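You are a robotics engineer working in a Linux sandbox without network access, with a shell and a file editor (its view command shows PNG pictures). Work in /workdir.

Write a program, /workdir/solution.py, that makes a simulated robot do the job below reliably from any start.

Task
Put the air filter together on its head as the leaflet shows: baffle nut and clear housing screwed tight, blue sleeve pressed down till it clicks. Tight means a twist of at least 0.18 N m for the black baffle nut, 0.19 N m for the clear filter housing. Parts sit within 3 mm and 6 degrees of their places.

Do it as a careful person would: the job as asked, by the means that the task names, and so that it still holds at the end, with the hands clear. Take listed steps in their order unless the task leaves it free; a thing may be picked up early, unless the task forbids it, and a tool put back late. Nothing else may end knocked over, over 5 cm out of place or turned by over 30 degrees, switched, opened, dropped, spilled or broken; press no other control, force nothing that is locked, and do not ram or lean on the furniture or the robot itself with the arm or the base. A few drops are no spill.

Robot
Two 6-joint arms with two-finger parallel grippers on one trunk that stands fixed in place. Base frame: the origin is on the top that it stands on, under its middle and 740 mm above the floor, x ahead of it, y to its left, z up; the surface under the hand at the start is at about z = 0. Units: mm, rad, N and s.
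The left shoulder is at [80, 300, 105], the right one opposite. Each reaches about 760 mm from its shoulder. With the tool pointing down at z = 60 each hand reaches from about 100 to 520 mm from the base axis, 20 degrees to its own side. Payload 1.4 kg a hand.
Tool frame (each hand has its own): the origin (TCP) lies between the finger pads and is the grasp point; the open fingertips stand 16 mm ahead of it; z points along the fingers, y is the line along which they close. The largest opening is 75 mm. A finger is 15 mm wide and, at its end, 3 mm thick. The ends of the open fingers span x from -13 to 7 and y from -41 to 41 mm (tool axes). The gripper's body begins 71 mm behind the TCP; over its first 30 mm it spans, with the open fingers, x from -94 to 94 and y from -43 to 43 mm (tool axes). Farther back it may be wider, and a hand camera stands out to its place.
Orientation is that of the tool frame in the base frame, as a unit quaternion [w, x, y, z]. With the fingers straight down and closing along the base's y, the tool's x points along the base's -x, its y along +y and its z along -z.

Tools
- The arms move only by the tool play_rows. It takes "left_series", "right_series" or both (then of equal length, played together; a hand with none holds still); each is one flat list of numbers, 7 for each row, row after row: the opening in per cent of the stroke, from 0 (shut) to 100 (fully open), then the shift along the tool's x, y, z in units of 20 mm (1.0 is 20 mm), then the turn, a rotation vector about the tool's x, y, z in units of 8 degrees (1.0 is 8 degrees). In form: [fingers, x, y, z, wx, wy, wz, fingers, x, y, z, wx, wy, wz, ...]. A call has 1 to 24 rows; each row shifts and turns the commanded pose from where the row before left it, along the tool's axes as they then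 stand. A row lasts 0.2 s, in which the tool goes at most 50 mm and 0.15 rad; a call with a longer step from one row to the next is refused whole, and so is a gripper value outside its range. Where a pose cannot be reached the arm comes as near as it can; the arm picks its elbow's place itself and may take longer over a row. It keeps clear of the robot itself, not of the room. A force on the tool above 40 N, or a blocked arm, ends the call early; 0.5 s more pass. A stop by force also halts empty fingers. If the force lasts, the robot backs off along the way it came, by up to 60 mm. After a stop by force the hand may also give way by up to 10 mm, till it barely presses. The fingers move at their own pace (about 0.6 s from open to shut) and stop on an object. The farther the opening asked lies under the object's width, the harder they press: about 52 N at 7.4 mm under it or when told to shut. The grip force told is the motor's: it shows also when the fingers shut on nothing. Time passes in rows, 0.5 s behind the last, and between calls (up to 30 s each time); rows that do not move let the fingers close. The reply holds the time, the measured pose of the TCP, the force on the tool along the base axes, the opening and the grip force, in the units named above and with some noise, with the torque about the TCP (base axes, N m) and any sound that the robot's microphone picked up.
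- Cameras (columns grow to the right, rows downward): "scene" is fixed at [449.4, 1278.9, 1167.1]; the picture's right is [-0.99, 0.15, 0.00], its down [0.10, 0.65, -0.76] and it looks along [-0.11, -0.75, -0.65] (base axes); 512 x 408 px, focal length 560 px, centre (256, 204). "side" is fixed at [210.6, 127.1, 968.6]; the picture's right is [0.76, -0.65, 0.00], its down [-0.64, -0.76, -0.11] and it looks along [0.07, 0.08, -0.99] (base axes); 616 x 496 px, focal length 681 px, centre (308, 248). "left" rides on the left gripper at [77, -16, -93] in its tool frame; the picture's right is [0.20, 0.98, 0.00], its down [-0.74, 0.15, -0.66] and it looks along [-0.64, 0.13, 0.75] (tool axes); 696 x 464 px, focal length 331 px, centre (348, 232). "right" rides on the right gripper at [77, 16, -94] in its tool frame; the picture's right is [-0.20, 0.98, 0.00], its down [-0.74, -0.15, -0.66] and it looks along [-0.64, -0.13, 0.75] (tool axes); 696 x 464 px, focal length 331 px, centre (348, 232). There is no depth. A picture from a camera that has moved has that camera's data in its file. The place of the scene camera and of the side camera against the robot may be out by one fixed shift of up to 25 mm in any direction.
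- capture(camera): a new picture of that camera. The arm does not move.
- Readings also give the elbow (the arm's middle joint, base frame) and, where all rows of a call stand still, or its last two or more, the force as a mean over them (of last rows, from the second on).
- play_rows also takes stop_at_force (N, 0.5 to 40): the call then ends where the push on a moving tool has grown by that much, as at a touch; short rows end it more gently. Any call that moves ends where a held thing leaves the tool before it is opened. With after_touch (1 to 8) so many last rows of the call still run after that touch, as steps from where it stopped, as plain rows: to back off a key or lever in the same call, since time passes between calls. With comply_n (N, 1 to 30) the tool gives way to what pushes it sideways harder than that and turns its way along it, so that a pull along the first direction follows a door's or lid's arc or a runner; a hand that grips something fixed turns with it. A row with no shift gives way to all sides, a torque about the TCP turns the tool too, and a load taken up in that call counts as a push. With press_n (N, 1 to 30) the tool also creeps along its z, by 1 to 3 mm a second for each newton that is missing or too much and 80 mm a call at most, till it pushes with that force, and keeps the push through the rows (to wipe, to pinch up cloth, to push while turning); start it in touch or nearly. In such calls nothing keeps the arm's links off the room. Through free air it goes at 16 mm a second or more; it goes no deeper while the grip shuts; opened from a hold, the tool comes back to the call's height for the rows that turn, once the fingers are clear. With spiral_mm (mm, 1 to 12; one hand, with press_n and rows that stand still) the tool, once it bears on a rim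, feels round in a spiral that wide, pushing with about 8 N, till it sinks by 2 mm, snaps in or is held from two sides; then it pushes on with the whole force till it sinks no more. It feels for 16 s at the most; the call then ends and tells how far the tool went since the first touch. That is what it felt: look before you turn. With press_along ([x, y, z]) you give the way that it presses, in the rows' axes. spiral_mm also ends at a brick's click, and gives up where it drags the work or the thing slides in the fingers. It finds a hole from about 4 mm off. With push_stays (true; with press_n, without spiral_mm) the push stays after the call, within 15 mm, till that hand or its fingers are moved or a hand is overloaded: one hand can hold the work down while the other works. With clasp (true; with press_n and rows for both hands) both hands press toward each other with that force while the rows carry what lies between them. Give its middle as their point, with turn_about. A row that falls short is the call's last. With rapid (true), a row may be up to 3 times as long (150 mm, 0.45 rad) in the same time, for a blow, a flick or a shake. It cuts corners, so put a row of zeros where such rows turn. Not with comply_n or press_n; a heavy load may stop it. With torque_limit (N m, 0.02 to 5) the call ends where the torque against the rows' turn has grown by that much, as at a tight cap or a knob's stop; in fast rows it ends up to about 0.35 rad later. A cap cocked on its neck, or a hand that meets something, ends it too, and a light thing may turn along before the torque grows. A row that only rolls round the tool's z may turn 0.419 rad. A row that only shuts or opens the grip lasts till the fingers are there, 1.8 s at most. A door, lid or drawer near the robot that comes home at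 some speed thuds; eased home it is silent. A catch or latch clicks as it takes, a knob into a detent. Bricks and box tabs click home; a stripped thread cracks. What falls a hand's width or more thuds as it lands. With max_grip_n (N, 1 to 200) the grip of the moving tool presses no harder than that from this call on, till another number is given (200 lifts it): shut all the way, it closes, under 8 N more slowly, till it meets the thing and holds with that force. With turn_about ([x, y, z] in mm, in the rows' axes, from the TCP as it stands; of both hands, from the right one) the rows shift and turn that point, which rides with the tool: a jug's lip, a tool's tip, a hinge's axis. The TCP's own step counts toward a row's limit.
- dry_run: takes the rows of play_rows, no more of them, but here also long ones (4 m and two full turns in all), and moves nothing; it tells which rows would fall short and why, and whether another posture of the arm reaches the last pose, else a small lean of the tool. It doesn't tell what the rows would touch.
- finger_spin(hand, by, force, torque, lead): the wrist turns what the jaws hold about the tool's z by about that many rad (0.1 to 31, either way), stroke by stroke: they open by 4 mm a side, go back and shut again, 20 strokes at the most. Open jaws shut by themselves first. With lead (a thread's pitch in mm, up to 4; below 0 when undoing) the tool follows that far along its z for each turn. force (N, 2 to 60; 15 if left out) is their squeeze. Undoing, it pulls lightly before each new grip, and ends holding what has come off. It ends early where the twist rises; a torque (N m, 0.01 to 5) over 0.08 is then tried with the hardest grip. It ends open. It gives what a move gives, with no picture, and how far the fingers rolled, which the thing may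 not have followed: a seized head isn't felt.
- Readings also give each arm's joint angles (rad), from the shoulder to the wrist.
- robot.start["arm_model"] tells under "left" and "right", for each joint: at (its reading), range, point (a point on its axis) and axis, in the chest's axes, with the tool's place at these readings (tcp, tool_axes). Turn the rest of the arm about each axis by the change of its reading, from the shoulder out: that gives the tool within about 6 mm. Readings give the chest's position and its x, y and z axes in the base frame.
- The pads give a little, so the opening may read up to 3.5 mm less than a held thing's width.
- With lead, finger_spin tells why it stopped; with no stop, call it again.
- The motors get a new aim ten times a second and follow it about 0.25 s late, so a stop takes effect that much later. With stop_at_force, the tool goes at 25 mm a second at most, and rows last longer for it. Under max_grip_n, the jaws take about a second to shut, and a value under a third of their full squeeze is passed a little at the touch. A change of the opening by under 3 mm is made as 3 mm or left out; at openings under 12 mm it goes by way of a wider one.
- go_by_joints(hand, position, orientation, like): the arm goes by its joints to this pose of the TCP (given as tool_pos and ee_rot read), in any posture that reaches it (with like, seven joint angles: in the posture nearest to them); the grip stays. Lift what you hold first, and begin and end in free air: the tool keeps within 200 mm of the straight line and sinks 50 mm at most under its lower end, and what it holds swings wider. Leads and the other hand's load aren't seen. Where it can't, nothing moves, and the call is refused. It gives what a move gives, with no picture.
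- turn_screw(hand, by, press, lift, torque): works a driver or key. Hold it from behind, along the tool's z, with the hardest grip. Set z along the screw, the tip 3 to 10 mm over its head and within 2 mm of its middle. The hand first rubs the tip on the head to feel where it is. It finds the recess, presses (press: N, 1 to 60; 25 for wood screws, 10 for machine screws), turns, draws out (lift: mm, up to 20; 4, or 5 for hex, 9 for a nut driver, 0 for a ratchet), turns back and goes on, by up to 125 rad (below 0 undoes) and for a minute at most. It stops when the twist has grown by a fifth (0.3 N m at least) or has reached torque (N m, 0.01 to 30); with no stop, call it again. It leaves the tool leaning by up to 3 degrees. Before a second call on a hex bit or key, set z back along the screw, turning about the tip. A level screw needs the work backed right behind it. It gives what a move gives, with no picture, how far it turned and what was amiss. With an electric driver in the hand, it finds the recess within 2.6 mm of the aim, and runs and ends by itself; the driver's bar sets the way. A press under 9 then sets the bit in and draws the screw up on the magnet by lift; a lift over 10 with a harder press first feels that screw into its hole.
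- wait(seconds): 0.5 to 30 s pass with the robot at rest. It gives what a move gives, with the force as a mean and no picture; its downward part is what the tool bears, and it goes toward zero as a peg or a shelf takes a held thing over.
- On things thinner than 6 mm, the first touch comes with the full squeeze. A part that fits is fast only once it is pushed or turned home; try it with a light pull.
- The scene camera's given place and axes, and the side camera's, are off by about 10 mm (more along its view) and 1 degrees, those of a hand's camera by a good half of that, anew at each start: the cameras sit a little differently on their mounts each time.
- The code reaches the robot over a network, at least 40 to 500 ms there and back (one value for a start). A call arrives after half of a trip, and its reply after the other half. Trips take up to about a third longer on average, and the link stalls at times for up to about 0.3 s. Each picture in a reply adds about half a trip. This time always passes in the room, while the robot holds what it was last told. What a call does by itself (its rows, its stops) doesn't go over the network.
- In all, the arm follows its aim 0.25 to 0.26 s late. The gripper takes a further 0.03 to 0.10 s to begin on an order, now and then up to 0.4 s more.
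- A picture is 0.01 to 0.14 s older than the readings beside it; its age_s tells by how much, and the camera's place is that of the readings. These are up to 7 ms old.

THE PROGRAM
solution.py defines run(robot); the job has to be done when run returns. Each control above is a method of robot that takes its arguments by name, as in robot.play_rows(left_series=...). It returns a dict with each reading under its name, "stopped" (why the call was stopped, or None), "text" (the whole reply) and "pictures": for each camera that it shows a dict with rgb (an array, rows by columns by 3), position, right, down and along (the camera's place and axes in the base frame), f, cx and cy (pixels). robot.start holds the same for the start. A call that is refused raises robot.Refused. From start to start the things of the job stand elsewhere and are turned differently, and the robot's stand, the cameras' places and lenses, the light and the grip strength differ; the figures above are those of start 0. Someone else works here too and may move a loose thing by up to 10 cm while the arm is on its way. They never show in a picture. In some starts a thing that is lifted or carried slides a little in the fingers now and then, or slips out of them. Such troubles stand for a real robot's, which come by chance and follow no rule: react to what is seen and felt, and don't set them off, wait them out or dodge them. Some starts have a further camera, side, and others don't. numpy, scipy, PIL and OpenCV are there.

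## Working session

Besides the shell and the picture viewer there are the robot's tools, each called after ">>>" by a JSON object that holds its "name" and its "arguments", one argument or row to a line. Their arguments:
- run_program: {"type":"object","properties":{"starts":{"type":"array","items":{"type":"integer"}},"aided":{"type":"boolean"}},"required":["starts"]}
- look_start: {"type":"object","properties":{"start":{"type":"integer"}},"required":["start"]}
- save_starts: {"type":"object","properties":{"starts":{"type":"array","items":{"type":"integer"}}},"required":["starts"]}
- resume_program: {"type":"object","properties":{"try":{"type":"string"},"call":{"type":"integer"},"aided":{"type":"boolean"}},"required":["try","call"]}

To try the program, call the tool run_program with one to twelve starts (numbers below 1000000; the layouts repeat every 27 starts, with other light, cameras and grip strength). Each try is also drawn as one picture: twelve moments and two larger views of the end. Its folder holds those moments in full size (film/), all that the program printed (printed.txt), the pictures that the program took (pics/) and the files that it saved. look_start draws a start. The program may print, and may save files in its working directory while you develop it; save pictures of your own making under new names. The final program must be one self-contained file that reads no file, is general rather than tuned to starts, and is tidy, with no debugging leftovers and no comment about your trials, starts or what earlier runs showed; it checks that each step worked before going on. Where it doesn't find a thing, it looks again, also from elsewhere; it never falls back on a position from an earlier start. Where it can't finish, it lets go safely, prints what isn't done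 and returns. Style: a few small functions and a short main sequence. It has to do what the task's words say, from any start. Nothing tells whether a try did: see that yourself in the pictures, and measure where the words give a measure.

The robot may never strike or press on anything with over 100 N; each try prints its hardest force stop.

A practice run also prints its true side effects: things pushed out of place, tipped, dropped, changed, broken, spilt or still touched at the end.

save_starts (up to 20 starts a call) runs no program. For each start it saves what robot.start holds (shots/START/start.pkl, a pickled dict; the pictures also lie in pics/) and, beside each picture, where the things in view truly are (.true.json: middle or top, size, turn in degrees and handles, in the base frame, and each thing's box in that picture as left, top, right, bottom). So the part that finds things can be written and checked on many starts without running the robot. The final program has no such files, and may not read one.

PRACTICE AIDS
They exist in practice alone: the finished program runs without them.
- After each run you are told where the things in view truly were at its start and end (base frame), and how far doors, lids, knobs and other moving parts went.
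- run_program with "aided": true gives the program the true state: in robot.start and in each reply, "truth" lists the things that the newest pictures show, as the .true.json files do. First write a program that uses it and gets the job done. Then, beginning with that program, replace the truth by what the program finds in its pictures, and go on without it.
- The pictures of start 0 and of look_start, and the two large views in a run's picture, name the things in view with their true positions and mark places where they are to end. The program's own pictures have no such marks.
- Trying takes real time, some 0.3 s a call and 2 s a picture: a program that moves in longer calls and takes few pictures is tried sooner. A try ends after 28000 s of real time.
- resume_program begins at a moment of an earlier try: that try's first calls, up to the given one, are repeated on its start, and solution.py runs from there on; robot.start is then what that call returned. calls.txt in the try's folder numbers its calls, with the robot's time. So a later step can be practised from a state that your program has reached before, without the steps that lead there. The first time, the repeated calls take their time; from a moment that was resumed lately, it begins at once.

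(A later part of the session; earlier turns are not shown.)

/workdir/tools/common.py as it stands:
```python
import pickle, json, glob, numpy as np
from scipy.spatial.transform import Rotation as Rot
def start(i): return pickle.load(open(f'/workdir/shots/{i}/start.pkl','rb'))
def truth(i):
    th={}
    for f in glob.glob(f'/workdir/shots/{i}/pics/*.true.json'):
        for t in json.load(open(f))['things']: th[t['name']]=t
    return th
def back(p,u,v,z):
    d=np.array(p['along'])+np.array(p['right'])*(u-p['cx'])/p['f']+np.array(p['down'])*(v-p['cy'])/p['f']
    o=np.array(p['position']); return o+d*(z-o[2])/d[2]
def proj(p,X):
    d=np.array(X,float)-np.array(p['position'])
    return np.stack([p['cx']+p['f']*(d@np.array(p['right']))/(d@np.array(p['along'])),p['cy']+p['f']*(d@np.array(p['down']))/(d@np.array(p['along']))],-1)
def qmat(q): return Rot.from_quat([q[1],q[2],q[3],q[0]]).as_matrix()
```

```bash
cd /workdir; cat src/c_things.py src/d_find.py src/e_kin.py
```

```text
# ---------------------------------------------------------------- the things of the job

class Part:
    """A body of revolution. solids are cylinders (radius, low, high); sides are its profiles and rims its round
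    edges, both as (radius, z). heights tells where on its axis it is gripped, and how high its lower face stands
    when it is clear of the stack, when it has been caught by its guide and when it is seated."""

    def __init__(self, name, heights, colour, solids, sides, rims, rests):
        self.name, (self.hold, self.entry, self.caught, self.seat), self.colour = name, heights, np.float32(colour)
        self.boxes, self.solids, self.sides, self.rims = [], solids, sides, rims
        self.radius, self.height = solids[0][0], solids[-1][2]
        self.hull = np.concatenate([circle(r, z, r / 2.5)[:, 0] for r, *ends in solids for z in ends])
        ways = {'upright': np.eye(4), 'lying': frame((-self.height / 2, 0, self.radius), X, -Z),
                'flipped': frame(self.height * Z, -Z, X)}
        self.rests = [ways[rest] for rest in rests.split()]

    def outline(self, eye):
        step = self.radius / 9
        lines = np.concatenate([circle(r, z, step) for r, z in self.rims] + [flanks(p, eye, step) for p in self.sides])
        return lines[~hidden(lines[:, 0], eye, cylinders=self.solids)]

    def balls(self, T):
        """Small balls that fill the part's shape at this pose."""
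        rims = [circle(r - 4, z, 12)[:, 0] for r, low, high in self.solids if r > 4 for z in np.linspace(low + 4, high - 4, 2 + high // 30)]
        return balls(place(T, np.concatenate(rims)), 4)


RING = Part('swirl ring', (3, 119, 110, 66), [(0.82, -0.24, 0.3), (0.35, 0.09, 0.13)], [(16.5, 0, 10)],
            [], [(12.15, 10), (6.3, 10)], 'upright')
ELEMENT = Part('filter element', (20, 119, 110, 76), [(0.35, 0.03, -0.34), (0.55, 0.12, 0.2)], [(13, 0, 32)],
               [[(13, 0), (13, 32)]], [(13, 0.3), (13, 31.7), (6.3, 31.8), (6.3, 0.2)], 'upright lying')
NUT = Part('baffle nut', (2.5, 119, 116, 108), [(-0.28, -0.23, 0.3), (0.4, 0.08, 0.1)], [(15.7, 0, 9), (14, 9, 12)],
           [[(15.7, 0), (15.7, 9)]], [(15.7, 0), (15.7, 9), (14, 12), (3.2, 12)], 'upright')
HOUSING = Part('filter housing', (55, 127, 70, 56), [(0.65, -0.31, 0.32), (0.4, 0.08, 0.1)], [(23, 0, 78), (15, 78, 86), (5, 86, 100)],
               [[(23, 0), (23, 74), (21, 81), (15, 86), (8, 88)], [(5.5, 88), (5.5, 93)], [(2.5, 93), (2.5, 100)]],
               [(23, 0), (23, 10)], 'lying upright')
SLEEVE = Part('guard sleeve', (50, 163, 110, 56), [(-0.15, -0.5, 0.7), (0.9, 0.2, 0.22)], [(27, 0, 62)],
              [[(27, 0), (27, 62)]], [(27, 0), (27, 62), (23.5, 62), (23.5, 0)], 'upright lying')
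PARTS, THREADED = (RING, ELEMENT, NUT, HOUSING, SLEEVE), (NUT, HOUSING)
STUD_TOP = 114


class Fixture:
    """The filter head in its plywood cradle, with the parts that are mounted on it so far."""
    name, radius, rests = 'filter head', 55, [np.eye(4)]
    colour = np.float32([(0.72, -0.2, 0.08), (0.35, 0.07, 0.13)])
    boxes = [((-70, -50, 0), (70, 50, 18)), ((-27, -27, 0), (27, 27, 56)), ((-32, 28, 0), (32, 46, 40.5)),
             ((-32, -46, 0), (32, -28, 40.5)), ((-52, -8, 28), (52, 8, 44))]
    hull = np.concatenate([grid(*zip(*box)) for box in boxes])
    edges = np.concatenate(
        [rectangle((-70, -50), (70, 50), 18, 4), rectangle((-26.8, -26.8), (26.8, 26.8), 56, 3), circle(19.4, 66.2, 3),
         rectangle((-32, 28), (32, 46), 40.5, 5), rectangle((-32, -46), (32, -28), 40.5, 5)]
        + [circle(3.5, 18, 2.5, centre) for centre in grid((-58, 58), (-38, 38))])

    def __init__(self):
        self.mounted = []

    @property
    def solids(self):
        own = [(19.5, 56, 66), (5.85, 66, 107), (3, 107, STUD_TOP)]
        return own + [(r, low + part.seat, high + part.seat) for part in self.mounted for r, low, high in part.solids]

    def stack(self):
        return np.concatenate([circle(r, z, 10)[:, 0] for r, *ends in self.solids for z in ends])

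    def outline(self, eye):
        lines = np.concatenate([self.edges, flanks([(5.85, 66), (5.85, 104)], eye, 2)])
        return lines[~hidden(lines[:, 0], eye, self.boxes, self.solids)]


FIXTURE = Fixture()


# ---------------------------------------------------------------- the gripper as its own camera sees it

# For the left hand, in tool axes with y from the finger's pad; the right hand is its mirror image.
MOUNT = frame((77.5, -16.2, -93.25), (-0.643, 0.133, 0.754), (0.2025, 0.979, 0))
FINGER_EDGES = {
    -1: np.array([(-51.7, 2.4, -36.5), (-17.3, 0, 1.7), (-4.3, 0, 15.8), (6.8, 0, 15.8), (6.1, 2.9, 15.8),
                  (6.6, 7.5, -11.5), (6.6, 25.1, -53.4), (6.4, 25.3, -58.9)]),
    1: np.array([(-50.0, 2.2, -34.3), (-16.9, 0, 2.2), (-4.5, 0, 15.8), (6.8, 0, 15.8), (6.5, 2.7, 15.1),
                 (6.6, 7.3, -11.1), (6.5, 22.9, -47.9), (5.8, 23.7, -62.6)])}
CARRIAGE = grid((-90, 8), (-64, 64), (-100, -60))


def finger_corners(opening, mirror):
    return [(edge + opening / 2 * Y) * [1, side * mirror, 1] for side, edge in FINGER_EDGES.items()]


def finger_outline(opening, mirror):
    lines = []
    for corners in finger_corners(opening, mirror):
        outward = np.sign(corners[-1, 1]) * Y
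        outs = (-X - outward, Z - X - outward, Z - outward, X + Z, X + Z + outward, X + Z + outward, X + outward)
        lines += [segment(a, b, out) for a, b, out in zip(corners, corners[1:], outs)]
    return np.concatenate(lines)


def nominal_mount(mirror):
    return np.diag([1, mirror, 1, 1]) @ MOUNT @ np.diag([mirror, 1, 1, 1])


def fit_mount(picture, opening, mirror):
    """The hand camera's pose in the tool frame, from where it sees the fingers, and the fit's quality."""
    view, outline = View(picture, nominal_mount(mirror)), finger_outline(opening, mirror)
    shifts = pose(grid(*[np.arange(-18, 19, 3)] * 3))
    at, normal = view.trace(shifts, outline)
    level = np.log(view.smooth.mean(2) + 10)
    seen = view.sample(view.free, at + 5 * normal) * view.sample(view.free, at - 5 * normal)
    contrast = np.clip(view.sample(level, at + 5 * normal) - view.sample(level, at - 5 * normal), -0.5, 0.5)
    best = shifts[np.argmax((contrast * seen).sum(1) / np.maximum(seen.sum(1), 60))]
    fit = view.fit(best, lambda eye: outline, np.eye(4), spread(8, 0.5 * DEG), (10, 8, 6, 4, 3, 2, 2), unit(np.ones(3)))
    return inv(fit.pose) @ view.camera, fit.share


def hand_view(picture, tool, mount, opening, mirror):
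    """The view of a hand camera, with the fingers and their carriage masked."""
    view = View(picture, tool @ mount)
    for corners in finger_corners(opening, mirror):
        root = corners[-1] * [1, 1, 0] - 62 * Z
        view.cover(tool, np.vstack([corners[:6], corners[5] * [1, 1, 0] - 20 * Z]))
        view.cover(tool, np.vstack([corners[[0, 5, 6, 7]], root, corners[0] - [25, 0, 25]]))
    view.cover(tool, CARRIAGE)
    return view


# ---------------------------------------------------------------- finding things on the table

Sighting = namedtuple('Sighting', 'score pose rest')


def on_table(spots):
    """Poses from rows of x, y and turn about the vertical."""
    spots = np.asarray(spots, float)
    return pose(spots * [1, 1, 0], spots[..., 2:] * Z)


def colour_peaks(view, likeness, thing, height, middle, reach):
    """The places within reach of the middle that show a patch of the thing's colour and size."""
    steps = np.arange(-reach - 3 * thing.radius, reach + 3 * thing.radius, 3)
    places = grid(middle[0] + steps, middle[1] + steps, [height])
    chart = view.sample(likeness, view.project(np.eye(4), places)).reshape(len(steps), -1)
    size = thing.radius / 3
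    chart = cv2.GaussianBlur(chart, (0, 0), 0.7 * size) - cv2.GaussianBlur(chart, (0, 0), 1.6 * size)
    peaks = np.flatnonzero((chart == cv2.dilate(chart, np.ones((2 * round(size) + 1,) * 2))) & (chart > 0.015))
    peaks = peaks[np.linalg.norm(places[peaks, :2] - middle[:2], axis=1) < reach]
    return places[peaks[np.argsort(-chart.flat[peaks])][:4]]


def colour_match(view, likeness, thing, T):
    """How well the thing's colour fills its outline at this pose, and stops there."""
    at, normal = view.trace(T, thing.outline(view.eye(T)))
    inner = (at - 1.5 * normal)[view.sample(view.free, at) > 0]
    around = view.patch(T, thing.hull, 8) & ~view.patch(T, thing.hull, 3) & (view.free > 0)
    if len(inner) < 0.5 * len(at) or not around.any():
        return 0
    return np.percentile(view.sample(likeness, inner), 70) * (1 - likeness[around].mean()) ** 2


def find(view, thing, rest, middle=(330, 100), reach=520):
    """The best sighting of a thing that rests on the table in the given way."""
    likeness, best = view.likeness(thing.colour), Sighting(0, None, rest)
    is_round = isinstance(thing, Part) and rest[2, 2] != 0
    turns = np.arange(0, 1 if is_round else 180, 7.5) * DEG
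    steps = np.linspace(-0.7, 0.7, 11) * max(thing.radius, 18)
    ways = (0, np.pi) if thing is HOUSING and not is_round else (0,)
    for peak, way in itertools.product(colour_peaks(view, likeness, thing, place(rest, thing.hull)[:, 2].mean(), middle, reach), ways):
        poses = np.array([on_table(grid(peak[0] + steps, peak[1] + steps, [turn + way])) @ rest for turn in turns])
        merit = [view.agreement(P, thing.outline(view.eye(P[len(P) // 2]))[::2], 1 if is_round else 2) for P in poses]
        T = poses.reshape(-1, 4, 4)[np.argmax(merit)]
        fit = view.fit(T, thing.outline, T, spread(12, 4 * DEG), (4, 3, 2, 2) if is_round else (8, 6, 4, 3, 2, 2))
        score = fit.share * np.sqrt(colour_match(view, likeness, thing, fit.pose))
        if score > best.score:
            best = Sighting(score, fit.pose, rest)
    return best


LEAFLET_COLOUR = np.float32([(0.78, -0.21, 0.26), (0.35, 0.08, 0.09)])
LEAFLET_FACE = frame((0, -96.5, 0), (0, -265, 134), X)
LEAFLET_EDGES = rectangle((-210, 0), (210, 297), 0, 25)


def find_leaflet(views):
    """The pose on the table at which the leaflet's pale face best fits all the views, and how well."""
    views = [(view, view.likeness(LEAFLET_COLOUR)) for view in views]
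    spots = grid(np.arange(150, 800, 35), np.arange(-450, 600, 35), np.arange(0, 360, 10) * DEG)
    for gap, step in ((28, 12), (12, 4), (5, 0)):
        faces, merit = on_table(spots) @ LEAFLET_FACE, np.zeros(len(spots))
        edges = LEAFLET_EDGES[::2 if gap > 20 else 1]
        for view, likeness in views:
            inner, outer = (view.project(faces, edges[:, 0] + way * gap * edges[:, 2]) for way in (-1, 1))
            contrast = (view.sample(likeness, inner) - view.sample(likeness, outer) - 0.1)
            seen = view.sample(view.free, inner) * view.sample(view.free, outer)
            merit += (contrast * seen).mean(1) * (place(inv(faces), view.camera[None, :3, 3])[:, 0, 2] > 0)
        best = spots[np.argsort(-merit)[:4]]
        spots = (best[:, None] + grid(*[range(-2, 3)] * 3) * [step, step, step / 4 * DEG]).reshape(-1, 3)
    return on_table(best[0]), merit.max()


# ---------------------------------------------------------------- kinematics and collision model
# A posture is the six joint angles of either arm; all functions take stacks of them.

BASES = {'left': np.array([60., 300, 105]), 'right': np.array([60., -300, 105])}
LIMITS = np.array([(-2.58, -1.535, 0.035, -1.535, 0.035, -2.059), (2.58, 2.059, 3.054, 1.535, 3.106, 2.059)])
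SHOULDER, UPPER_ARM, FOREARM, WRIST, KINK, TOOL = 20, 264, 252.3, 74, 0.2402, np.array([44, 0, 166.2])
DOWN = np.diag([-1., 1, -1, 1])


def hinge(shift, axis, turn):
    """Poses shifted so far and turned about the coordinate axis 0, 1 or 2."""
    T = np.tile(pose(shift), np.shape(turn) + (1, 1))
    i, j = (axis + 1) % 3, (axis + 2) % 3
    T[..., i, i] = T[..., j, j] = np.cos(turn)
    T[..., j, i], T[..., i, j] = np.sin(turn), -np.sin(turn)
    return T


def links(hand, q):
    """The poses of the upper arm, the forearm, the wrist, the hand before its roll and the tool."""
    q = np.moveaxis(q, -1, 0)
    upper = hinge(BASES[hand], 2, -q[0]) @ hinge(SHOULDER * X, 1, q[1])
    fore = upper @ hinge(UPPER_ARM * Z, 1, q[2] - KINK)
    wrist = fore @ hinge(FOREARM * Z, 1, q[3] + KINK)
    neck = wrist @ hinge(WRIST * Z, 0, np.pi / 2 - q[4])
    return upper, fore, wrist, neck, neck @ hinge(0 * Z, 2, -q[5]) @ pose(TOOL)


def tool_at(hand, q):
    return links(hand, q)[-1]


def posture_for(hand, T):
    """The posture for a tool pose; out of reach, the elbow is stretched beyond its limit."""
    w = T[..., :3, 3] - T[..., :3, :3] @ TOOL - BASES[hand]
    swing = -np.arctan2(w[..., 1], w[..., 0])
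    M = hinge(0 * Z, 2, swing) @ T
    pitch = np.arctan2(M[..., 0, 2], M[..., 2, 2]) % (2 * np.pi)
    out, up = np.hypot(w[..., 0], w[..., 1]) - SHOULDER - WRIST * np.sin(pitch), w[..., 2] - WRIST * np.cos(pitch)
    far = np.hypot(out, up)
    lift = np.arctan2(out, up) - np.arccos(np.clip((UPPER_ARM ** 2 + far ** 2 - FOREARM ** 2) / (2 * UPPER_ARM * far), -1, 1))
    bend = np.arccos(np.clip((far ** 2 - UPPER_ARM ** 2 - FOREARM ** 2) / (2 * UPPER_ARM * FOREARM), -1, 1)) + KINK
    return np.stack([swing, lift, bend, pitch - lift - bend, np.arccos(np.clip(-M[..., 1, 2], -1, 1)),
                     -np.arctan2(M[..., 1, 0], M[..., 1, 1])], -1)


def slack(q):
    """How far the posture is from a joint's limit or a stretched elbow."""
    return np.minimum(np.minimum(q - LIMITS[0], LIMITS[1] - q).min(-1), (q[..., 2] - KINK - 0.15) / 3)


def balls(points, radius):
    return np.column_stack([points, np.full(len(points), radius)])


FINGER_BALLS = np.array([(-3, 1.5, 14, 2), (5, 1.5, 14, 2), (-14, 2, 2, 2), (4, 3, 0, 3), (-8, 4, -12, 4), (-26, 4, -12, 3),
                         (2, 7, -22, 5), (-38, 6, -26, 4), (-18, 8, -30, 7), (-1, 11, -38, 8), (-50, 9, -42, 7),
                         (-25, 13, -50, 11), (-4, 14, -55, 11), (-50, 14, -58, 11), (-74, 12, -60, 10)])
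HAND_BALLS = np.vstack([balls(grid((-79, -55, -31, -7), (-29, 0, 29), [-86]), 17), balls(grid([-44], [0], (-120, -155)), 34),
                        [(10, -8, -125, 14), (35, -12, -120, 12), (60, -15, -114, 12), (88, -18, -106, 22)]])
LINK_BALLS = [balls(grid([0], [0], np.linspace(90, UPPER_ARM, 5)), 40), balls(grid([0], [0], np.linspace(0, FOREARM, 7)), 36),
              balls(grid([0], [0], [0, WRIST / 2]), 40), balls([(0, 0, 0), (-58, 0, 0)], 38)]


def tool_balls(hand, opening):
    fingers = FINGER_BALLS + [0, opening / 2, 0, 0]
    return np.vstack([fingers, fingers * [1, -1, 1, 1], HAND_BALLS * [1, np.sign(BASES[hand][1]), 1, 1]])


def gap(points, body):
    """The signed distance of points from a body's boxes and its cylinders round z."""
    radial, gaps = np.hypot(points[..., 0], points[..., 1]), []
    sides = [[np.abs(points[..., k] - (low[k] + high[k]) / 2) - (high[k] - low[k]) / 2 for k in range(3)] for low, high in body.boxes]
    sides += [[radial - r, np.abs(points[..., 2] - (low + high) / 2) - (high - low) / 2] for r, low, high in body.solids]
    for side in sides:
        gaps.append(np.sqrt(sum(np.maximum(s, 0) ** 2 for s in side)) + np.minimum(np.maximum.reduce(side), 0))
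    return np.minimum.reduce(gaps)


Body = namedtuple('Body', 'boxes solids')
LEAFLET = Body((((-214, -4, -10), (214, 301, 4)),), ())
MAST = [(Body([], [(52, 0, 50), (42, 50, 105)]), np.eye(4)), (Body([], [(25, 0, 800)]), frame(90 * Z, (-1, 0, 3), X))]
ARM_FOOT, ARM_LINK = Body([], [(50, -105, 45)]), Body([], [(38, 0, UPPER_ARM)])
ARM_HAND = Body((((-96, -64, -100), (10, 64, 16)), ((-140, -45, -270), (-5, 45, -100)), ((-5, -36, -135), (105, 36, -88))), ())


def clearance(hand, q, carried, bodies):
    """The least room between the arm, with these balls on its tool, and the bodies or its own upper arm."""
    frames, sets = links(hand, q), LINK_BALLS + [carried]
    points = np.concatenate([place(T, s[:, :3]) for T, s in zip(frames, sets)], -2)
    radii = np.concatenate(sets)[:, 3]
    own = np.minimum(gap(place(inv(frames[0]) @ frames[-1], carried[:, :3]), ARM_LINK),
                     gap(points[..., -len(carried):, :] - BASES[hand], ARM_FOOT)) - carried[:, 3]
    return np.minimum.reduce([(gap(place(inv(T), points), body) - radii).min(-1) for body, T in bodies] + [own.min(-1)])
```

```bash
cd /workdir; cat src/f_route.py src/g_belief.py src/h_arm.py src/i_plan.py
```

```text
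# ---------------------------------------------------------------- routes

HIGH = np.array([0, -0.05, 1.29, 1.48, np.pi / 2, 0])
ABOVE_PARTS = (Body([((-2000, -2000, -500), (2000, 2000, 45))], []), np.eye(4))
TABLE = (Body([((-2000, -2000, -500), (2000, 2000, 0))], []), np.eye(4))
RANDOM = np.random.default_rng(0)
SHARES = np.linspace(0.1, 1, 10)


def through(corners, steps):
    """Postures along straight legs in joint space; corners is (..., number of corners, 6)."""
    share = np.linspace(0, 1, steps + 1)[1:, None]
    legs = corners[..., :-1, None, :] * (1 - share) + corners[..., 1:, None, :] * share
    return legs.reshape(corners.shape[:-2] + (-1, 6))


def route(hand, start, goal, carried, bodies, room=30):
    """The corners of a short way that keeps this much room, or near its ends as much as they leave; and its shortfall."""
    ends = np.array([start, goal])
    places = tool_at(hand, ends)[:, :3, 3]

    def shortfall(corners, steps):
        q = through(corners, steps)
        away = np.linalg.norm(tool_at(hand, q)[..., None, :3, 3] - places, axis=-1)
        misses = []
        for group in (bodies, [ABOVE_PARTS]):
            need = np.minimum((clearance(hand, ends, carried, group) - 3 + 0.2 * away).min(-1), room)
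            misses.append((need - clearance(hand, q, carried, group)).max(-1))
        return np.maximum(np.maximum(*misses), 0)

    best = ends, shortfall(ends, 40)
    for wide in np.linspace(0.15, 1.3, 10):
        if best[1] == 0:
            break
        along = np.sort(RANDOM.uniform(-0.2, 1.2, (24, 2, 1)).clip(0, 1), 1)
        vias = start + along * (goal - start)
        vias[..., 1:4] += (HIGH - vias)[..., 1:4] * RANDOM.uniform(0.3, 1, (24, 2, 1)) * min(wide, 1)
        vias = np.clip(vias + RANDOM.normal(0, 0.25 * wide, vias.shape), *(LIMITS + [[0.1], [-0.1]]))
        vias[..., 2] = np.maximum(vias[..., 2], KINK + 0.4)
        ways = np.concatenate([np.tile(start, (24, 1, 1)), vias, np.tile(goal, (24, 1, 1))], 1)
        way = ways[np.argmin(20 * shortfall(ways, 10) + np.abs(np.diff(ways, axis=1)).sum((1, 2)))]
        best = min(best, (way, shortfall(way, 25)), key=lambda found: found[1])
    return best


# ---------------------------------------------------------------- what an arm believes

OFFSET, SAG, PLAY, MOUNTING, HEAD, TARGET, HELD = (slice(*ends) for ends in itertools.pairwise((0, 6, 10, 16, 22, 25, 28, 34)))
PLAY_DOUBT = np.diag(np.array([0.1, 0.15, 0.2, 0.35, 0.3, 0.2]) * DEG) ** 2


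class Belief:
    """A Kalman filter for the errors of an arm's joints and camera mount and for the poses of what it works on:
    the fixture, the part to be picked (target) and the part in the fingers (held)."""

    def __init__(self, hand):
        self.hand, self.x, self.P = hand, np.zeros(HELD.stop), np.zeros((HELD.stop,) * 2)
        self.mount, self.rest, self.grasp = nominal_mount(np.sign(BASES[hand][1])), np.eye(4), np.eye(4)
        self.reset(OFFSET, np.array([0, -0.5, 1.3, -0.5, 0, 0]) * DEG, np.diag(np.array([0.05, 0.6, 1, 2, 2, 2]) * DEG) ** 2)
        self.reset(SAG, np.array([1.5, 0, 10, 8]) * DEG, np.diag(np.array([1, 1, 5, 5]) * DEG) ** 2)
        self.reset(PLAY, 0, PLAY_DOUBT)
        self.reset(MOUNTING, 0, spread(0.8, 0.25 * DEG))

    def reset(self, slot, value, doubt):
        self.P[slot], self.P[:, slot] = 0, 0
        self.x[slot], self.P[slot, slot] = value, doubt

    def put(self, slot, T):
        """Begin anew with a thing that rests on the table at about this pose."""
        self.reset(slot, [*T[:2, 3], np.arctan2(T[1, 0], T[0, 0])], np.diag([40, 40, 0.2]) ** 2)

    def moved(self, change):
        """The joints' play is forgotten as they turn."""
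        keep = np.exp(-np.abs(change).max() / 0.15)
        self.x[PLAY] *= keep
        self.P[PLAY] *= keep
        self.P[:, PLAY] *= keep
        self.P[PLAY, PLAY] += (1 - keep ** 2) * PLAY_DOUBT

    def error(self, x, q):
        """True posture less read posture; each joint sags by the lever, in metres, of the hand's weight."""
        upper, fore, wrist, neck, tool = links(self.hand, q)
        weight = tool[..., :3, :] @ (-30, 0, -120, 1)
        levers = [np.cross(way * T[..., :3, k], T[..., :3, 3] - weight)[..., 2] / 1000
                  for T, k, way in ((upper, 1, 1), (fore, 1, 1), (wrist, 1, 1), (neck, 0, -1))]
        return x[..., OFFSET] + x[..., PLAY] + (x[..., SAG] * np.stack(levers, -1)) @ np.eye(6)[1:5]

    def tool(self, x, q):
        return tool_at(self.hand, q + self.error(x, q))

    def camera(self, x, q):
        return self.tool(x, q) @ self.mount @ twisted(x[..., MOUNTING])

    def thing(self, slot, x, q):
        if slot == HELD:
            return self.tool(x, q) @ self.grasp @ twisted(x[..., HELD])
        return on_table(x[..., slot]) @ (self.rest if slot == TARGET else np.eye(4))

    def measure(self, view, thing, slot, guess=None, least=0.4):
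        """Fit the thing to a hand camera's view. If the fit is good enough, learn from it and tell its share."""
        xs = self.x + 1e-5 * np.eye(len(self.x) + 1, len(self.x), -1)
        seen = inv(self.camera(xs, view.read)) @ self.thing(slot, xs, view.read)
        H = twist(inv(seen[0]) @ seen[1:]).T / 1e-5
        doubt = H @ self.P @ H.T + spread(0.25, 0.15 * DEG)
        prior = view.camera @ seen[0]
        if guess is None:
            tries = prior @ twisted(RANDOM.multivariate_normal(np.zeros(6), 2 * doubt, 800))
            guesses = [prior, tries[np.argmax(view.agreement(tries, thing.outline(view.eye(prior))[::2], 1))]]
        else:
            guesses = [guess]
        fit = max((view.fit(T, thing.outline, prior, doubt, (4, 3, 2, 2)) for T in guesses), key=lambda f: f.share)
        change = twist(inv(prior) @ fit.pose)
        note('  measure', thing.name, 'share %.2f' % fit.share, change / [1, 1, 1, DEG, DEG, DEG], 'chi %.0f' % (change @ inv(doubt) @ change))  #DEV
        sketch(view, thing, prior, fit)  #DEV
        if fit.share < least:
            return 0
        gain = self.P @ H.T @ inv(doubt)
        self.x += gain @ change
        self.P -= gain @ (doubt - fit.doubt) @ gain.T
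        self.P = (self.P + self.P.T) / 2
        return fit.share


# ---------------------------------------------------------------- driving an arm

class Trouble(Exception):
    """A step did not work."""


class Arm:
    """One arm, moved in true poses. places maps each thing on the table to its pose; both arms share it."""

    def __init__(self, robot, hand, places):
        self.robot, self.hand, self.places, self.belief = robot, hand, places, Belief(hand)
        self.mirror, self.reading, self.aperture = np.sign(BASES[hand][1]), robot.start, 75
        self.load, self.other, self.ready = None, None, False

    @property
    def read(self):
        w, *xyz = self.reading[self.hand + '_ee_rot']
        return posture_for(self.hand, pose(self.reading[self.hand + '_tool_pos'], Rotation.from_quat([*xyz, w]).as_rotvec()))

    @property
    def posture(self):
        return self.read + self.belief.error(self.belief.x, self.read)

    @property
    def tool(self):
        return tool_at(self.hand, self.posture)

    @property
    def opening(self):
        return self.reading[self.hand + '_opening']

    def as_read(self, postures):
        return postures - self.belief.error(self.belief.x, postures)

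    def slack(self, postures):
        return slack(postures - self.belief.x[OFFSET])

    def where(self, slot):
        return self.belief.thing(slot, self.belief.x, self.read)

    def bodies(self, without=None):
        """All that the arm must keep clear of."""
        upper, fore, _, _, tool = links(self.other.hand, self.other.posture)
        arm = [(ARM_FOOT, pose(BASES[self.other.hand])), (ARM_LINK, upper), (ARM_LINK, fore), (ARM_HAND, tool)]
        return MAST + arm + [(thing, T) for thing, T in self.places.items() if thing is not without]

    def carried(self):
        own = tool_balls(self.hand, self.opening)
        return own if self.load is None else np.vstack([own, self.load.balls(inv(self.tool) @ self.where(HELD))])

    def play(self, steps, **options):
        """Play steps of the tool (shift and turn in its own axes); returns why it stopped early, if it did."""
        rows = np.column_stack([np.full(len(steps), self.aperture / 0.75), np.divide(steps, [20] * 3 + [8 * DEG] * 3)])
        for first in range(0, len(rows), 24):
            before, options[self.hand + '_series'] = self.read, rows[first:first + 24].ravel().tolist()
            self.reading = self.robot.play_rows(**options)
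            self.belief.moved(self.read - before)
            trace(self, 'play_rows', options)  #DEV
            stopped = self.reading['stopped']
            if self.load and (self.opening < 2 * self.load.radius - 8 or 'left the tool' in (stopped or '')):
                part, self.load = self.load, None
                raise Trouble(f'the {part.name} slipped out of the fingers')
            if stopped:
                return stopped

    def follow(self, postures, pace=35, **options):
        """Go through these true postures, at so many mm a row."""
        q = np.vstack([self.read, self.as_read(postures)])
        q = np.vstack([q[0], through(q, -(-60 // len(postures)))])
        T = tool_at(self.hand, q)
        steps = twist(inv(T[:-1]) @ T[1:])
        effort = np.maximum(np.linalg.norm(steps[:, :3], axis=1), 300 * np.linalg.norm(steps[:, 3:], axis=1)) / pace
        rows = np.r_[0, np.cumsum(effort + 1e-9)]
        marks = np.linspace(0, rows[-1], int(rows[-1]) + 2)
        T = tool_at(self.hand, np.column_stack([np.interp(marks, rows, joint) for joint in q.T]))
        return self.play(twist(inv(T[:-1]) @ T[1:]), **options)

    def slide(self, goal, pace=15):
        """Go straight to a true pose of the tool."""
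        start = self.tool
        if self.follow(posture_for(self.hand, start @ twisted(SHARES[:, None] * twist(inv(start) @ goal))), pace):
            raise Trouble('the hand met something')

    def settle(self, goal, within=1.0):
        """Go straight to a true pose, and make up for what the soft joints leave."""
        for _ in range(3):
            if np.linalg.norm(twist(inv(self.tool) @ goal) * [1, 1, 1, 60, 60, 60]) > within:
                self.slide(goal)

    def travel(self, goal):
        """Go to a true posture by a free way."""
        corners, shortfall = route(self.hand, self.posture, goal, self.carried(), self.bodies())
        note('travel', self.hand, goal, len(corners), 'short %.0f' % shortfall)  #DEV
        if shortfall > 22:
            raise Trouble('there is no free way')
        if self.follow(corners[1:]):
            raise Trouble('the arm was stopped on its way')

    def withdraw(self, distance=80):
        """Draw the hand back: along its fingers, upward or from the shoulder, whichever is freest."""
        lines = np.array([backed(self.tool, distance * SHARES), raised(self.tool, distance * SHARES)])
        ways = np.vstack([posture_for(self.hand, lines), [self.posture - np.outer(distance * SHARES / 330, np.eye(6)[1])]])
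        room = clearance(self.hand, ways, self.carried(), self.bodies() + [TABLE])
        merit = np.minimum(room, 20).mean(1) + room.min(1) + 300 * np.minimum(self.slack(ways).min(1), 0)
        note('withdraw', merit)  #DEV
        self.follow(ways[merit.argmax()], 20)

    def pressing(self, force):
        """The options of a call that presses straight down."""
        lower = tool_at(self.hand, self.as_read(posture_for(self.hand, raised(self.tool, -20))))
        return {'press_n': force, 'press_along': unit((inv(tool_at(self.hand, self.read)) @ lower)[:3, 3]).tolist()}

    def press(self, force, rows, **options):
        return self.play(np.zeros((rows, 6)), **self.pressing(force), **options)

    def grip(self, aperture, force=60):
        self.aperture, self.load = aperture, None
        self.play(np.zeros((1, 6)), max_grip_n=force)

    def picture(self):
        _CALLS[0] += 1  #DEV
        return self.robot.capture(camera=self.hand)['pictures'][self.hand]

    def look(self):
        view = hand_view(self.picture(), self.tool, self.belief.mount, self.opening, self.mirror)
        view.read = self.read
        return self.corrected(view)

    def corrected(self, view):
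        """The view, with its camera where the arm now believes it to have been."""
        view.camera = self.belief.camera(self.belief.x, view.read)
        return view


# ---------------------------------------------------------------- choosing grasps
# The fingers close across a part's axis. A grasp has a spin about that axis, and a tilt of the fingers against it.

TILTS = np.array([0, 7, 15, 22, 30, 37, 45, 55, 65, 77, 90, 103, 115, 125, 135]) * DEG
TILTS = np.r_[TILTS, -TILTS[1:]]
SPINS = np.arange(0, 360, 12) * DEG
HOVER, FIRST_TURN = 85, 1.0
Move = namedtuple('Move', 'merit arm tilt spin spot')


def spun(T, spin):
    return T @ pose(turn=np.multiply.outer(spin, Z))


def grasp_of(part, tilt):
    """The tool's pose in the part's frame; a flat part is held by the very tips of the fingers."""
    tilt = np.asarray(tilt, float)[..., None]
    if part.height < 20:
        hold, pad = np.where(np.cos(tilt) < 0, part.height - part.hold, part.hold), (1 + 5 * np.sin(tilt) * np.sign(np.cos(tilt))) * X + 16 * Z
    else:
        hold, pad = part.hold, 8 * Z - X
    return pose(hold * Z, -tilt * Y) @ DOWN @ pose(-pad)


def gape(part):
    return min(2 * part.radius + 18, 75)


def merits(arm, part, ways):
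    """How good each of these ways (rows of tool poses) is for the open hand; -inf where it cannot be gone."""
    q, own = posture_for(arm.hand, ways), tool_balls(arm.hand, gape(part))
    ease = arm.slack(q).min(-1)
    heights = ways[..., 2, :3] @ own[:, :3].T + ways[..., 2, 3:] - own[:, 3]
    above = (heights + np.where(own[:, 2] > -20, 20, 0)).min((-1, -2))
    merit, fit = np.full(ease.shape, -np.inf), (ease > 0.04) & (heights.min((-1, -2)) > 0.3) & (above > 3)
    if fit.any():
        room = np.minimum(clearance(arm.hand, q[fit], own, arm.bodies(part)).min(-1), above[fit])
        cost = 12 / np.clip(room, 1, 20) + 0.1 / np.minimum(ease[fit], 0.25) + 0.1 * np.abs(q[fit][:, 0, 5])
        merit[fit] = np.where(room > 3, -cost - 4 * np.abs(ways[fit][:, 0, 2, 1]), -np.inf)
    return merit


def tools_at(T, grasps):
    """The tool's poses for a part at T, by grasp and by spin."""
    return spun(T, SPINS) @ grasps[:, None]


def reach_merits(arm, part, T, grasps):
    """By grasp and spin: how good it is to come along the fingers to a part at T."""
    return merits(arm, part, backed(tools_at(T, grasps)[:, :, None], np.array([0, 30, HOVER])))


def head_merits(arm, part, grasps):
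    """By grasp and spin: how good it is to lower the part onto the head, and to start its thread if it has one."""
    stops = [(part.entry + 6, 0), ((part.entry + part.seat) / 2, 0), (part.seat, 0)]
    stops += [(part.seat, -FIRST_TURN / 2), (part.seat, -FIRST_TURN)] * (part in THREADED)
    return merits(arm, part, np.stack([tools_at(spun(raised(arm.places[FIXTURE], z), turn), grasps) for z, turn in stops], 2))


def best_move(arm, take, put, spot=None):
    total = take.max(1) + put.max(1) - 0.6 * np.abs(TILTS)
    k = total.argmax()
    return Move(total[k], arm, TILTS[k], SPINS[take[k].argmax()], spot)


def free_spots(arm, part):
    """Poses, in random order, at which the part could rest well within the arm's reach and clear of other things."""
    swing, out = RANDOM.uniform(-1.3, 0.7, 300) * arm.mirror, RANDOM.uniform(230, 480, 300)
    points = BASES[arm.hand] * [1, 1, 0] + np.column_stack([out * np.cos(swing), out * np.sin(swing), 0 * out])
    room = np.minimum.reduce([gap(place(inv(T), points + 30 * Z), body) for body, T in arm.bodies(part)])
    spots = on_table(points + np.outer(RANDOM.uniform(0, 2 * np.pi, 300), Z))[room > 35 + max(part.radius, part.height / 2)]
    return [spot @ part.rests[k % len(part.rests)] for k, spot in enumerate(spots)]


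def plan_move(arm, part, helpers):
    """How to take the part to the head, or else how one of the helpers sets it down where that can be done."""
    grasps = grasp_of(part, TILTS)
    takes, head = {a: reach_merits(a, part, arm.places[part], grasps) for a in {arm, *helpers}}, head_merits(arm, part, grasps)
    best = best_move(arm, takes[arm], head)
    helpers = [helper for helper in helpers if takes[helper].max() > -np.inf]
    for tried, spot in enumerate(free_spots(arm, part)[:120] if helpers else ()):
        if best.merit > -9 - tried / 10:
            break
        onward = best_move(arm, reach_merits(arm, part, spot, grasps), head)
        for helper in helpers if onward.merit > best.merit else ():
            first = best_move(helper, takes[helper], reach_merits(helper, part, spot, grasps), spot)
            best = max(best, first._replace(merit=first.merit + onward.merit), key=lambda move: move.merit)
    return best


def plan_stroke(arm, part, T):
    """The tilt, first spin and length of the longest clockwise stroke on a part at T."""
    tilts = TILTS[np.abs(TILTS) < 50 * DEG]
    free = merits(arm, part, tools_at(T, grasp_of(part, tilts))[:, :, None]) > -6
    steps = np.cumprod([np.roll(free, k, 1) for k in range(len(SPINS))], 0).sum(0) - 1
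    row, first = np.unravel_index(np.argmax(steps - 3 * np.abs(tilts)[:, None]), steps.shape)
    return tilts[row], SPINS[first], steps[row, first] * SPINS[1]
```

```bash
cd /workdir; cat old/j_look.py old/k_steps.py tools/devhooks.py tools/build.py tools/lg tools/eval_find.py; cat /tmp/common.py; cat /tmp/t1.py; ls /tmp/*.py
```

```text
# ---------------------------------------------------------------- looking round

HEAD_BODY = Fixture()
SURVEY = [np.array([swing * DEG, -0.05, 1.29, 1.48, 0.93, 2.0]) for swing in (-55, -35, -15, 5, 30)]
SURE = 0.4


def find_mount(arm):
    """Calibrate the hand camera against the fingers, at three openings."""
    fits = []
    for aperture in (75, 52, 28):
        arm.grip(aperture)
        fits.append(fit_mount(arm.picture(), arm.opening, arm.mirror))
    arm.belief.mount = max(fits, key=lambda fit: fit[1])[0]
    note('mount', [round(f[1], 2) for f in fits])  #DEV


def cover_fixed(arm, view):
    """Mask what could pass for a part."""
    view.cover(arm.places[LEAFLET], LEAFLET_EDGES[:, 0], 0)
    view.cover(np.eye(4), np.concatenate([circle(48, z, 20)[:, 0] for z in (0, 90)]), 0)
    view.cover(arm.places[HEAD_BODY], HEAD_BODY.hull, 0)
    view.cover(arm.places[HEAD_BODY], HEAD_BODY.stack(), 0)


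def learn_place(arm, view, q, part, sighting):
    """Make a sighted part the arm's target."""
    belief, spot = arm.belief, sighting.pose @ inv(sighting.rest)
    belief.rest = sighting.rest
    belief.put(TARGET, spot)
    if sighting.rest[2, 2]:
        belief.reset(TARGET, [*spot[:2, 3], 0], np.diag([40, 40, 1e-3]) ** 2)
    guess = sighting.pose if not sighting.rest[2, 2] else frame(sighting.pose[:3, 3], sighting.pose[:3, 2], sighting.rest[:3, 0])
    belief.measure(view, q, part, TARGET, guess, 0.3)
    arm.places[part] = arm.where(TARGET)


def viewpoints(arm, point, distance):
    """Free postures from which the hand camera looks down on the point, clear of the fingers."""
    turns = pose(turn=RANDOM.normal(0, 0.35, (1500, 3)) * [1, 1, 0]) @ pose(turn=RANDOM.uniform(0, 2 * np.pi, (1500, 1)) * Z)
    q = posture_for(arm.hand, pose(point) @ turns @ DOWN @ pose(-distance * Z, -0.3 * X) @ inv(arm.belief.mount))
    q = q[(slack(q) > 0.08) & (turns[:, 2, 2] > 0.8)]
    return q[clearance(arm.hand, q, arm.carried(), arm.bodies() + [ABOVE_PARTS]) > 40] if len(q) else q


def see_head(arm, view):
    found = arm.belief.measure(view, arm.read, HEAD_BODY, HEAD, least=0.55)
    arm.places[HEAD_BODY] = arm.where(HEAD)
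    return found


def calibrate(arm):
    """Look at the fixture from three sides, to learn the errors of the joints."""
    postures = viewpoints(arm, arm.places[HEAD_BODY][:3, 3] + 30 * Z, 270)
    for roll in (1.6, 0, -1.6):
        arm.travel(postures[np.argmin(np.abs(postures[:, 5] - roll * arm.mirror) + np.abs(postures[:, 4] - np.pi / 2))])
        view = arm.look()
        sighting = find(view, HEAD_BODY, np.eye(4), arm.places[HEAD_BODY][:3, 3], 90)
        if sighting.score > SURE:
            learn_head(arm, view, arm.read, sighting)


def learn_head(arm, view, q, sighting):
    if not arm.belief.P[HEAD, HEAD].any():
        arm.belief.put(HEAD, sighting.pose)
    same_way = sighting.pose[:3, 0] @ arm.where(HEAD)[:3, 0] > 0
    arm.belief.measure(view, q, HEAD_BODY, HEAD, sighting.pose @ pose(turn=(not same_way) * np.pi * Z))
    arm.places[HEAD_BODY] = arm.where(HEAD)


def survey(arm):
    """Sweep the hand camera over the table from high up, and place the leaflet, the fixture and the parts."""
    arm.follow(HIGH[None])
    find_mount(arm)
    arm.grip(0, 5)
    shots = []
    for posture in SURVEY:
        arm.follow(posture[None])
        shots.append((arm.look(), arm.read))
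    fixed = [View(picture) for name, picture in arm.robot.start['pictures'].items() if name not in BASES]
    sightings = [(find(view, HEAD_BODY, np.eye(4)), view, q) for view, q in shots]
    for sighting, view, q in sorted(sightings, key=lambda s: -s[0].score):
        if sighting.score > SURE:
            arm.belief.moved(1.0)
            learn_head(arm, view, q, sighting)
    for view, q in shots:
        view.camera = arm.belief.camera(arm.belief.x, q)
    arm.places[LEAFLET] = find_leaflet([view for view, _ in shots] + fixed)[0] @ LEAFLET_FACE
    calibrate(arm)
    for view, q in shots:
        view.camera = arm.belief.camera(arm.belief.x, q)
        cover_fixed(arm, view)
    for part in PARTS:
        sighting, view, q = max(((find(view, part, part.lying if part is HOUSING else part.upright), view, q) for view, q in shots), key=lambda s: s[0].score)
        note('survey', part.name, '%.2f' % sighting.score)  #DEV
        if sighting.score > SURE:
            arm.belief.moved(1.0)
            learn_place(arm, view, q, part, sighting)
            note('   at', place(arm.places[part], part.height / 2 * Z))  #DEV
    note('leaflet', (arm.places[LEAFLET] @ inv(LEAFLET_FACE))[:3, 3], 'head', arm.belief.x[HEAD] / [1, 1, DEG], 'offsets', arm.belief.x[OFFSET] / DEG)  #DEV


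# ---------------------------------------------------------------- the steps

def backed(T, distance):
    return T @ pose(-distance * Z)


def see_load(arm, view):
    """Measure how the part sits in the fingers, and mask it."""
    found = arm.belief.measure(view, arm.read, arm.load, HELD, least=0.4)
    view.cover(arm.where(HELD), arm.load.hull)
    return found


def pick(arm, part, plan):
    """Take the part off the table. Returns False, with its place updated, if it has been moved."""
    expected = arm.places[part]
    arm.grip(gape(part))
    arm.travel(posture_for(arm.hand, backed(expected @ plan.spin @ plan.grasp, HOVER)))
    view = arm.look()
    cover_fixed(arm, view)
    sighting = find(view, part, part.lying if abs(expected[2, 2]) < 0.5 else part.upright, expected[:3, 3], 180)
    note('hover', part.name, '%.2f' % sighting.score)  #DEV
    if sighting.score < SURE:
        raise Trouble('not there')
    learn_place(arm, view, arm.read, part, sighting)
    note('   off by', (arm.places[part] - expected)[:3, 3])  #DEV
    for distance in (28, 8):
        arm.settle(backed(arm.where(TARGET) @ plan.spin @ plan.grasp, distance), 1.5)
        arm.belief.measure(arm.look(), arm.read, part, TARGET, least=0.4)
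    note('   at', place(arm.where(TARGET), part.height / 2 * Z))  #DEV
    arm.settle(arm.where(TARGET) @ plan.spin @ plan.grasp)
    arm.grip(0, 40)
    held = inv(arm.tool) @ arm.where(TARGET) @ plan.spin
    arm.belief.grasp = frame(held[:3, 3] * [1, 0, 1], held[:3, 2] * [1, 0, 1], held[:3, 0] * [1, 0, 1])
    arm.belief.reset(HELD, 0, spread((1.2, 0.6, 1.2), np.array([0.7, 1.5, 0.01]) * DEG))
    arm.load = part
    del arm.places[part]
    lifted = backed(arm.tool, HOVER)
    arm.slide(raised(arm.tool, 10))
    arm.slide(lifted, 25)
    see_load(arm, arm.look())


def holding_at(arm, T):
    """The tool pose that brings the load to T."""
    return T @ inv(arm.where(HELD)) @ arm.tool


def align(arm, spin, height):
    """Bring the load over the stud, checked by sight."""
    for _ in range(3):
        view = arm.look()
        see_load(arm, view)
        see_head(arm, view)
        goal = raised(arm.where(HEAD) @ spin, height)
        miss = twist(inv(goal) @ arm.where(HELD))
        note('align miss', miss / [1, 1, 1, DEG, DEG, DEG])  #DEV
        if np.linalg.norm(miss * [1, 1, 0.3, 30, 30, 0]) < 0.7:
            return
        arm.settle(holding_at(arm, goal), 0.5)

import pickle as _pk, os as _os, time as _time
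np.set_printoptions(precision=2, suppress=True, linewidth=200)
_LOG = [None]; _N = [0]; _CALLS = [0]
def note(*a):
    if _LOG[0] is None: _LOG[0] = open('log.txt', 'w')
    print(*a, file=_LOG[0], flush=True)
def trace(arm, control, arguments):
    _CALLS[0] += 1
    r, h = arm.reading, arm.hand; T = arm.tool
    opts = ' '.join(f'{k}={np.round(v, 2)}' for k, v in arguments.items() if 'series' not in k and k not in ('hand', 'press_along', 'turn_about'))
    n = sum(len(v) // 7 for k, v in arguments.items() if 'series' in k)
    extra = {k: v for k, v in r.items() if k not in ('t', 'text', 'stopped', 'pictures', 'truth') and not k.startswith(('left_', 'right_', 'chest')) and 'joints allow' not in k}
    held = ''
    if arm.load is not None and HEAD_BODY in arm.places and arm.belief.P[HEAD, HEAD].any():
        rel = inv(arm.where(HEAD)) @ arm.where(HELD)
        if np.hypot(*rel[:2, 3]) < 30: held = 'rel %s' % rel[:3, 3].round(1)
    note(f'#{_CALLS[0]} t={r["t"]:.0f} {h[0]} {control[:6]}{n} {opts}', T[:3, 3].round(1), held, 'F', *r[h + '_force'], 'M', *r[h + '_moment'], 'op', r[h + '_opening'], r[h + '_finger_force'], (r['stopped'] or '')[:110], extra or '')
    if control != 'play_rows':
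        note('   TEXT', ' | '.join(l for l in r['text'].split('\n') if not l.startswith(('left_', 'right_', 'chest', 't:')) and 'joints allow' not in l))
def sketch(view, thing, prior, fit):
    _os.makedirs('fits', exist_ok=True)
    im = cv2.resize(view.rgb.astype(np.uint8), None, fx=2, fy=2, interpolation=cv2.INTER_CUBIC)
    for T, c in ((prior, (255, 0, 255)), (fit.pose, (0, 255, 0))):
        uv = view.project(T, thing.outline(view.eye(T))[:, 0])
        for u, f in zip(uv, view.sample(view.free, uv)):
            if np.abs(u).max() < 3000: cv2.circle(im, tuple(int(round(2 * k + .5)) for k in u), 1, c if f else (255, 0, 0), -1 if c[1] else 1) if c[1] else cv2.circle(im, tuple(int(round(2 * k + .5)) for k in u), 0, c, -1)
    name = f'fits/{_CALLS[0]:03d}_{_N[0]:03d}_{thing.name.split()[-1]}'; _N[0] += 1
    cv2.imwrite(name + '.jpg', im[..., ::-1], [1, 90])
    _pk.dump(dict(rgb=view.rgb.astype(np.uint8), f=view.f, camera=view.camera, free=np.packbits(view.free), prior=prior, pose=fit.pose, share=fit.share), open(name + '.pkl', 'wb')) if KEEP[0] else None
KEEP = [True]
def _things(): return {t.name if hasattr(t, 'name') else 'leaflet': t for t in (*PARTS, HEAD_BODY, LEAFLET)}
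def checkpoint(tag, left, **more):
    names = {id(t): n for n, t in _things().items()}
    arms = [dict(belief=a.belief.__dict__, aperture=a.aperture, load=a.load and a.load.name, **{k: v for k, v in a.__dict__.items() if k in ('ready',)}) for a in (left, left.other)]
    _pk.dump(dict(arms=arms, places={names[id(t)]: T for t, T in left.places.items()}, mounted=[p.name for p in HEAD_BODY.mounted], calls=_CALLS[0], more=more), open(f'ck_{tag}.pkl', 'wb'))
    note('CHECKPOINT', tag, 'call', _CALLS[0])
def restore(path, left):
    d, things = _pk.load(open(path, 'rb')), _things()
    left.places.update({things[n]: T for n, T in d['places'].items()})
    HEAD_BODY.mounted[:] = [things[n] for n in d['mounted']]; _CALLS[0] = d['calls']
    for a, s in zip((left, left.other), d['arms']):
        a.belief.__dict__.update(s.pop('belief')); a.load = things.get(s.pop('load')); a.__dict__.update(s)
    return d['more']
import sys,glob
dev='final' not in sys.argv
parts=[open(f).read() for f in sorted(glob.glob('/workdir/src/[a-y]_*.py'))]
extra=[a for a in sys.argv[1:] if a.endswith('.py')]
s=''.join(parts)+(open('/workdir/tools/devhooks.py').read() if dev else '')+''.join(open(f).read() for f in (extra or ['/workdir/src/z_main.py']))
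if not dev: s=''.join(l for l in s.splitlines(True) if '#DEV' not in l)
open('/workdir/solution.py','w').write(s); compile(s,'solution.py','exec'); print(len(s.splitlines()),'lines')
#!/bin/bash
# lg [dir] [from-pattern] : show a log compactly
d=${1:-$(ls -d /workdir/runs/* | tail -1)}; [ "$d" = . ] && d=$(ls -d /workdir/runs/* | tail -1)
echo $d; sed -n "/${2:-CHECKPOINT survey}/,\$p" $d/log.txt | sed -E 's/ +/ /g; s/\[ /[/g; s/ \]/]/g; s/play_r/p/; s/measure (filter|swirl|baffle|guard) /m /' | cut -c1-${W:-210}
exec(open('/workdir/tools/lib.py').read())
dirs=sorted(glob.glob('runs/00[78]_start*'))
k=int(sys.argv[1]) if len(sys.argv)>1 else None
for d in (dirs if k is None else dirs[k::2]):
    n=int(d.split('start')[1]); tr=truth(n%27); views,_=survey_views(d); hand=views[:5]
    F=Fixture(); sf=max((find(v,F,np.eye(4)) for v in hand),key=lambda s:s.score)
    fixed=[View(loadpic(f)) for f in glob.glob(d+'/pics/000_s*.png')]
    L,m=find_leaflet(hand+fixed); line=f'{n%27:2d} fix {sf.score:.2f} leaf {np.linalg.norm(L[:2,3]-tr["filter leaflet"]["centre"][:2]):3.0f} |'
    class A: places={LEAFLET:L@LEAFLET_FACE,HEAD_BODY:sf.pose}
    for v in hand: cover_fixed(A,v)
    for name,p in NAMES.items():
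        S=[find(v,p,p.lying if p is HOUSING else p.upright) for v in hand]
        ok=lambda s: s.pose is not None and np.linalg.norm(place(s.pose,p.height/2*Z)[:2]-tr[name]['centre'][:2])<55
        t=max([s.score for s in S if ok(s)]+[0]); f=max([s.score for s in S if not ok(s)]+[0])
        line+=f' {t:.2f}/{f:.2f}'+('!' if t<max(f,0.4) else ' ')
    print(line,flush=True)

def setup(robot):
    places = {}
    left, right = Arm(robot, 'left', places), Arm(robot, 'right', places)
    left.other, right.other = right, left
    return left, right
def down(arm):
    q = posture_for(arm.hand, raised(arm.tool, -20))
    return unit((inv(tool_at(arm.hand, arm.read)) @ tool_at(arm.hand, q - arm.belief.error(arm.belief.x, q)))[:3, 3]).tolist()
def bring(arm, part, tilts=None):
    plan = transfer(arm, part, arm.places[part], arm.places[HEAD_BODY], head_merits, tilts_for(part) if tilts is None else tilts)
    note('plan', part.name, plan.merit, 'tilt %.0f' % (angle(plan.grasp[:3, 2], -Z) / DEG))
    spin = inv(arm.places[HEAD_BODY]) @ plan.goal
    pick(arm, part, plan)
    arm.travel(posture_for(arm.hand, holding_at(arm, raised(plan.goal, ENTRY[part] + 6))))
    align(arm, spin, ENTRY[part])
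    return spin
def both(arm):
    view = arm.look(); see_load(arm, view); see_head(arm, view)
    rel = inv(arm.where(HEAD)) @ arm.where(HELD)
    note('held at', rel[:3, 3], rel[:2, 2] / DEG)
def leave(arm, part):
    arm.grip(gape(part)); arm.load = None
    HEAD_BODY.mounted.append(part)
    arm.slide(raised(arm.tool, 8))
    q = arm.posture
    arm.follow((q - [0, 0.2, 0, 0, 0, 0])[None], 20)
    see_head(arm, arm.look())
def arc(centre, tool, turn):
    return centre @ pose(turn=np.linspace(0, turn, 21)[1:, None] * Z) @ inv(centre) @ tool
def height_of(arm, part, guess):
    view = arm.look(); see_head(arm, view)
    prior = raised(arm.where(HEAD), guess)
    fit = view.fit(prior, part.outline, prior, spread((0.7, 0.7, 4), 0.5 * DEG))
    sketch(view, part, prior, fit)
    note('  HEIGHT', (inv(arm.where(HEAD)) @ fit.pose)[:3, 3], '%.2f' % fit.share)
def stroke_of(arm, part, height, tilt):
    tools = raised(arm.where(HEAD), height) @ SPINS @ grasp_of(part, tilt)
    ok = merits(arm, part, tools[:, None]) > -np.inf
    runs = [np.argmin(np.roll(ok, -k - 1)[::-1]) for k in range(len(ok))]
    k = int(np.argmax(runs))
    return tools[k], (runs[k] - 2) * 12 * DEG
exec(open('/workdir/tools/lib.py').read())
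import time
for n in range(int(sys.argv[1]),27,2):
    a,b,F=fake(n); teleport(a,HIGH); line=f'{n:2d}'; t0=time.time()
    for part in PARTS:
        m=plan_move(a,part,[a]); tag=''
        if m.merit==-np.inf: m=plan_move(a,part,[a,b]); tag='R'
        line+=f' | {m.merit:5.1f} {m.tilt/DEG:4.0f} '+(tag+'via'+('L' if m.spot[2,2]==0 else 'U') if m.spot is not None else '    ')
        del a.places[part]; F.mounted.append(part)
        if part in THREADED:
            t,s,l=plan_stroke(a,part,raised(a.places[F],part.seat)); line+=f' ({t/DEG:.0f},{l/DEG:.0f})'
    print(line,'%.0fs'%(time.time()-t0),flush=True)
/tmp/a.py
/tmp/common.py
/tmp/fing.py
/tmp/fing2.py
/tmp/fix.py
/tmp/m1.py
/tmp/m10.py
/tmp/m11.py
/tmp/m2.py
/tmp/m3.py
/tmp/m4.py
/tmp/m5.py
/tmp/m6.py
/tmp/m7.py
/tmp/m8.py
/tmp/m9.py
/tmp/main.py
/tmp/t.py
/tmp/t1.py
/tmp/t2.py
/tmp/t3.py
```

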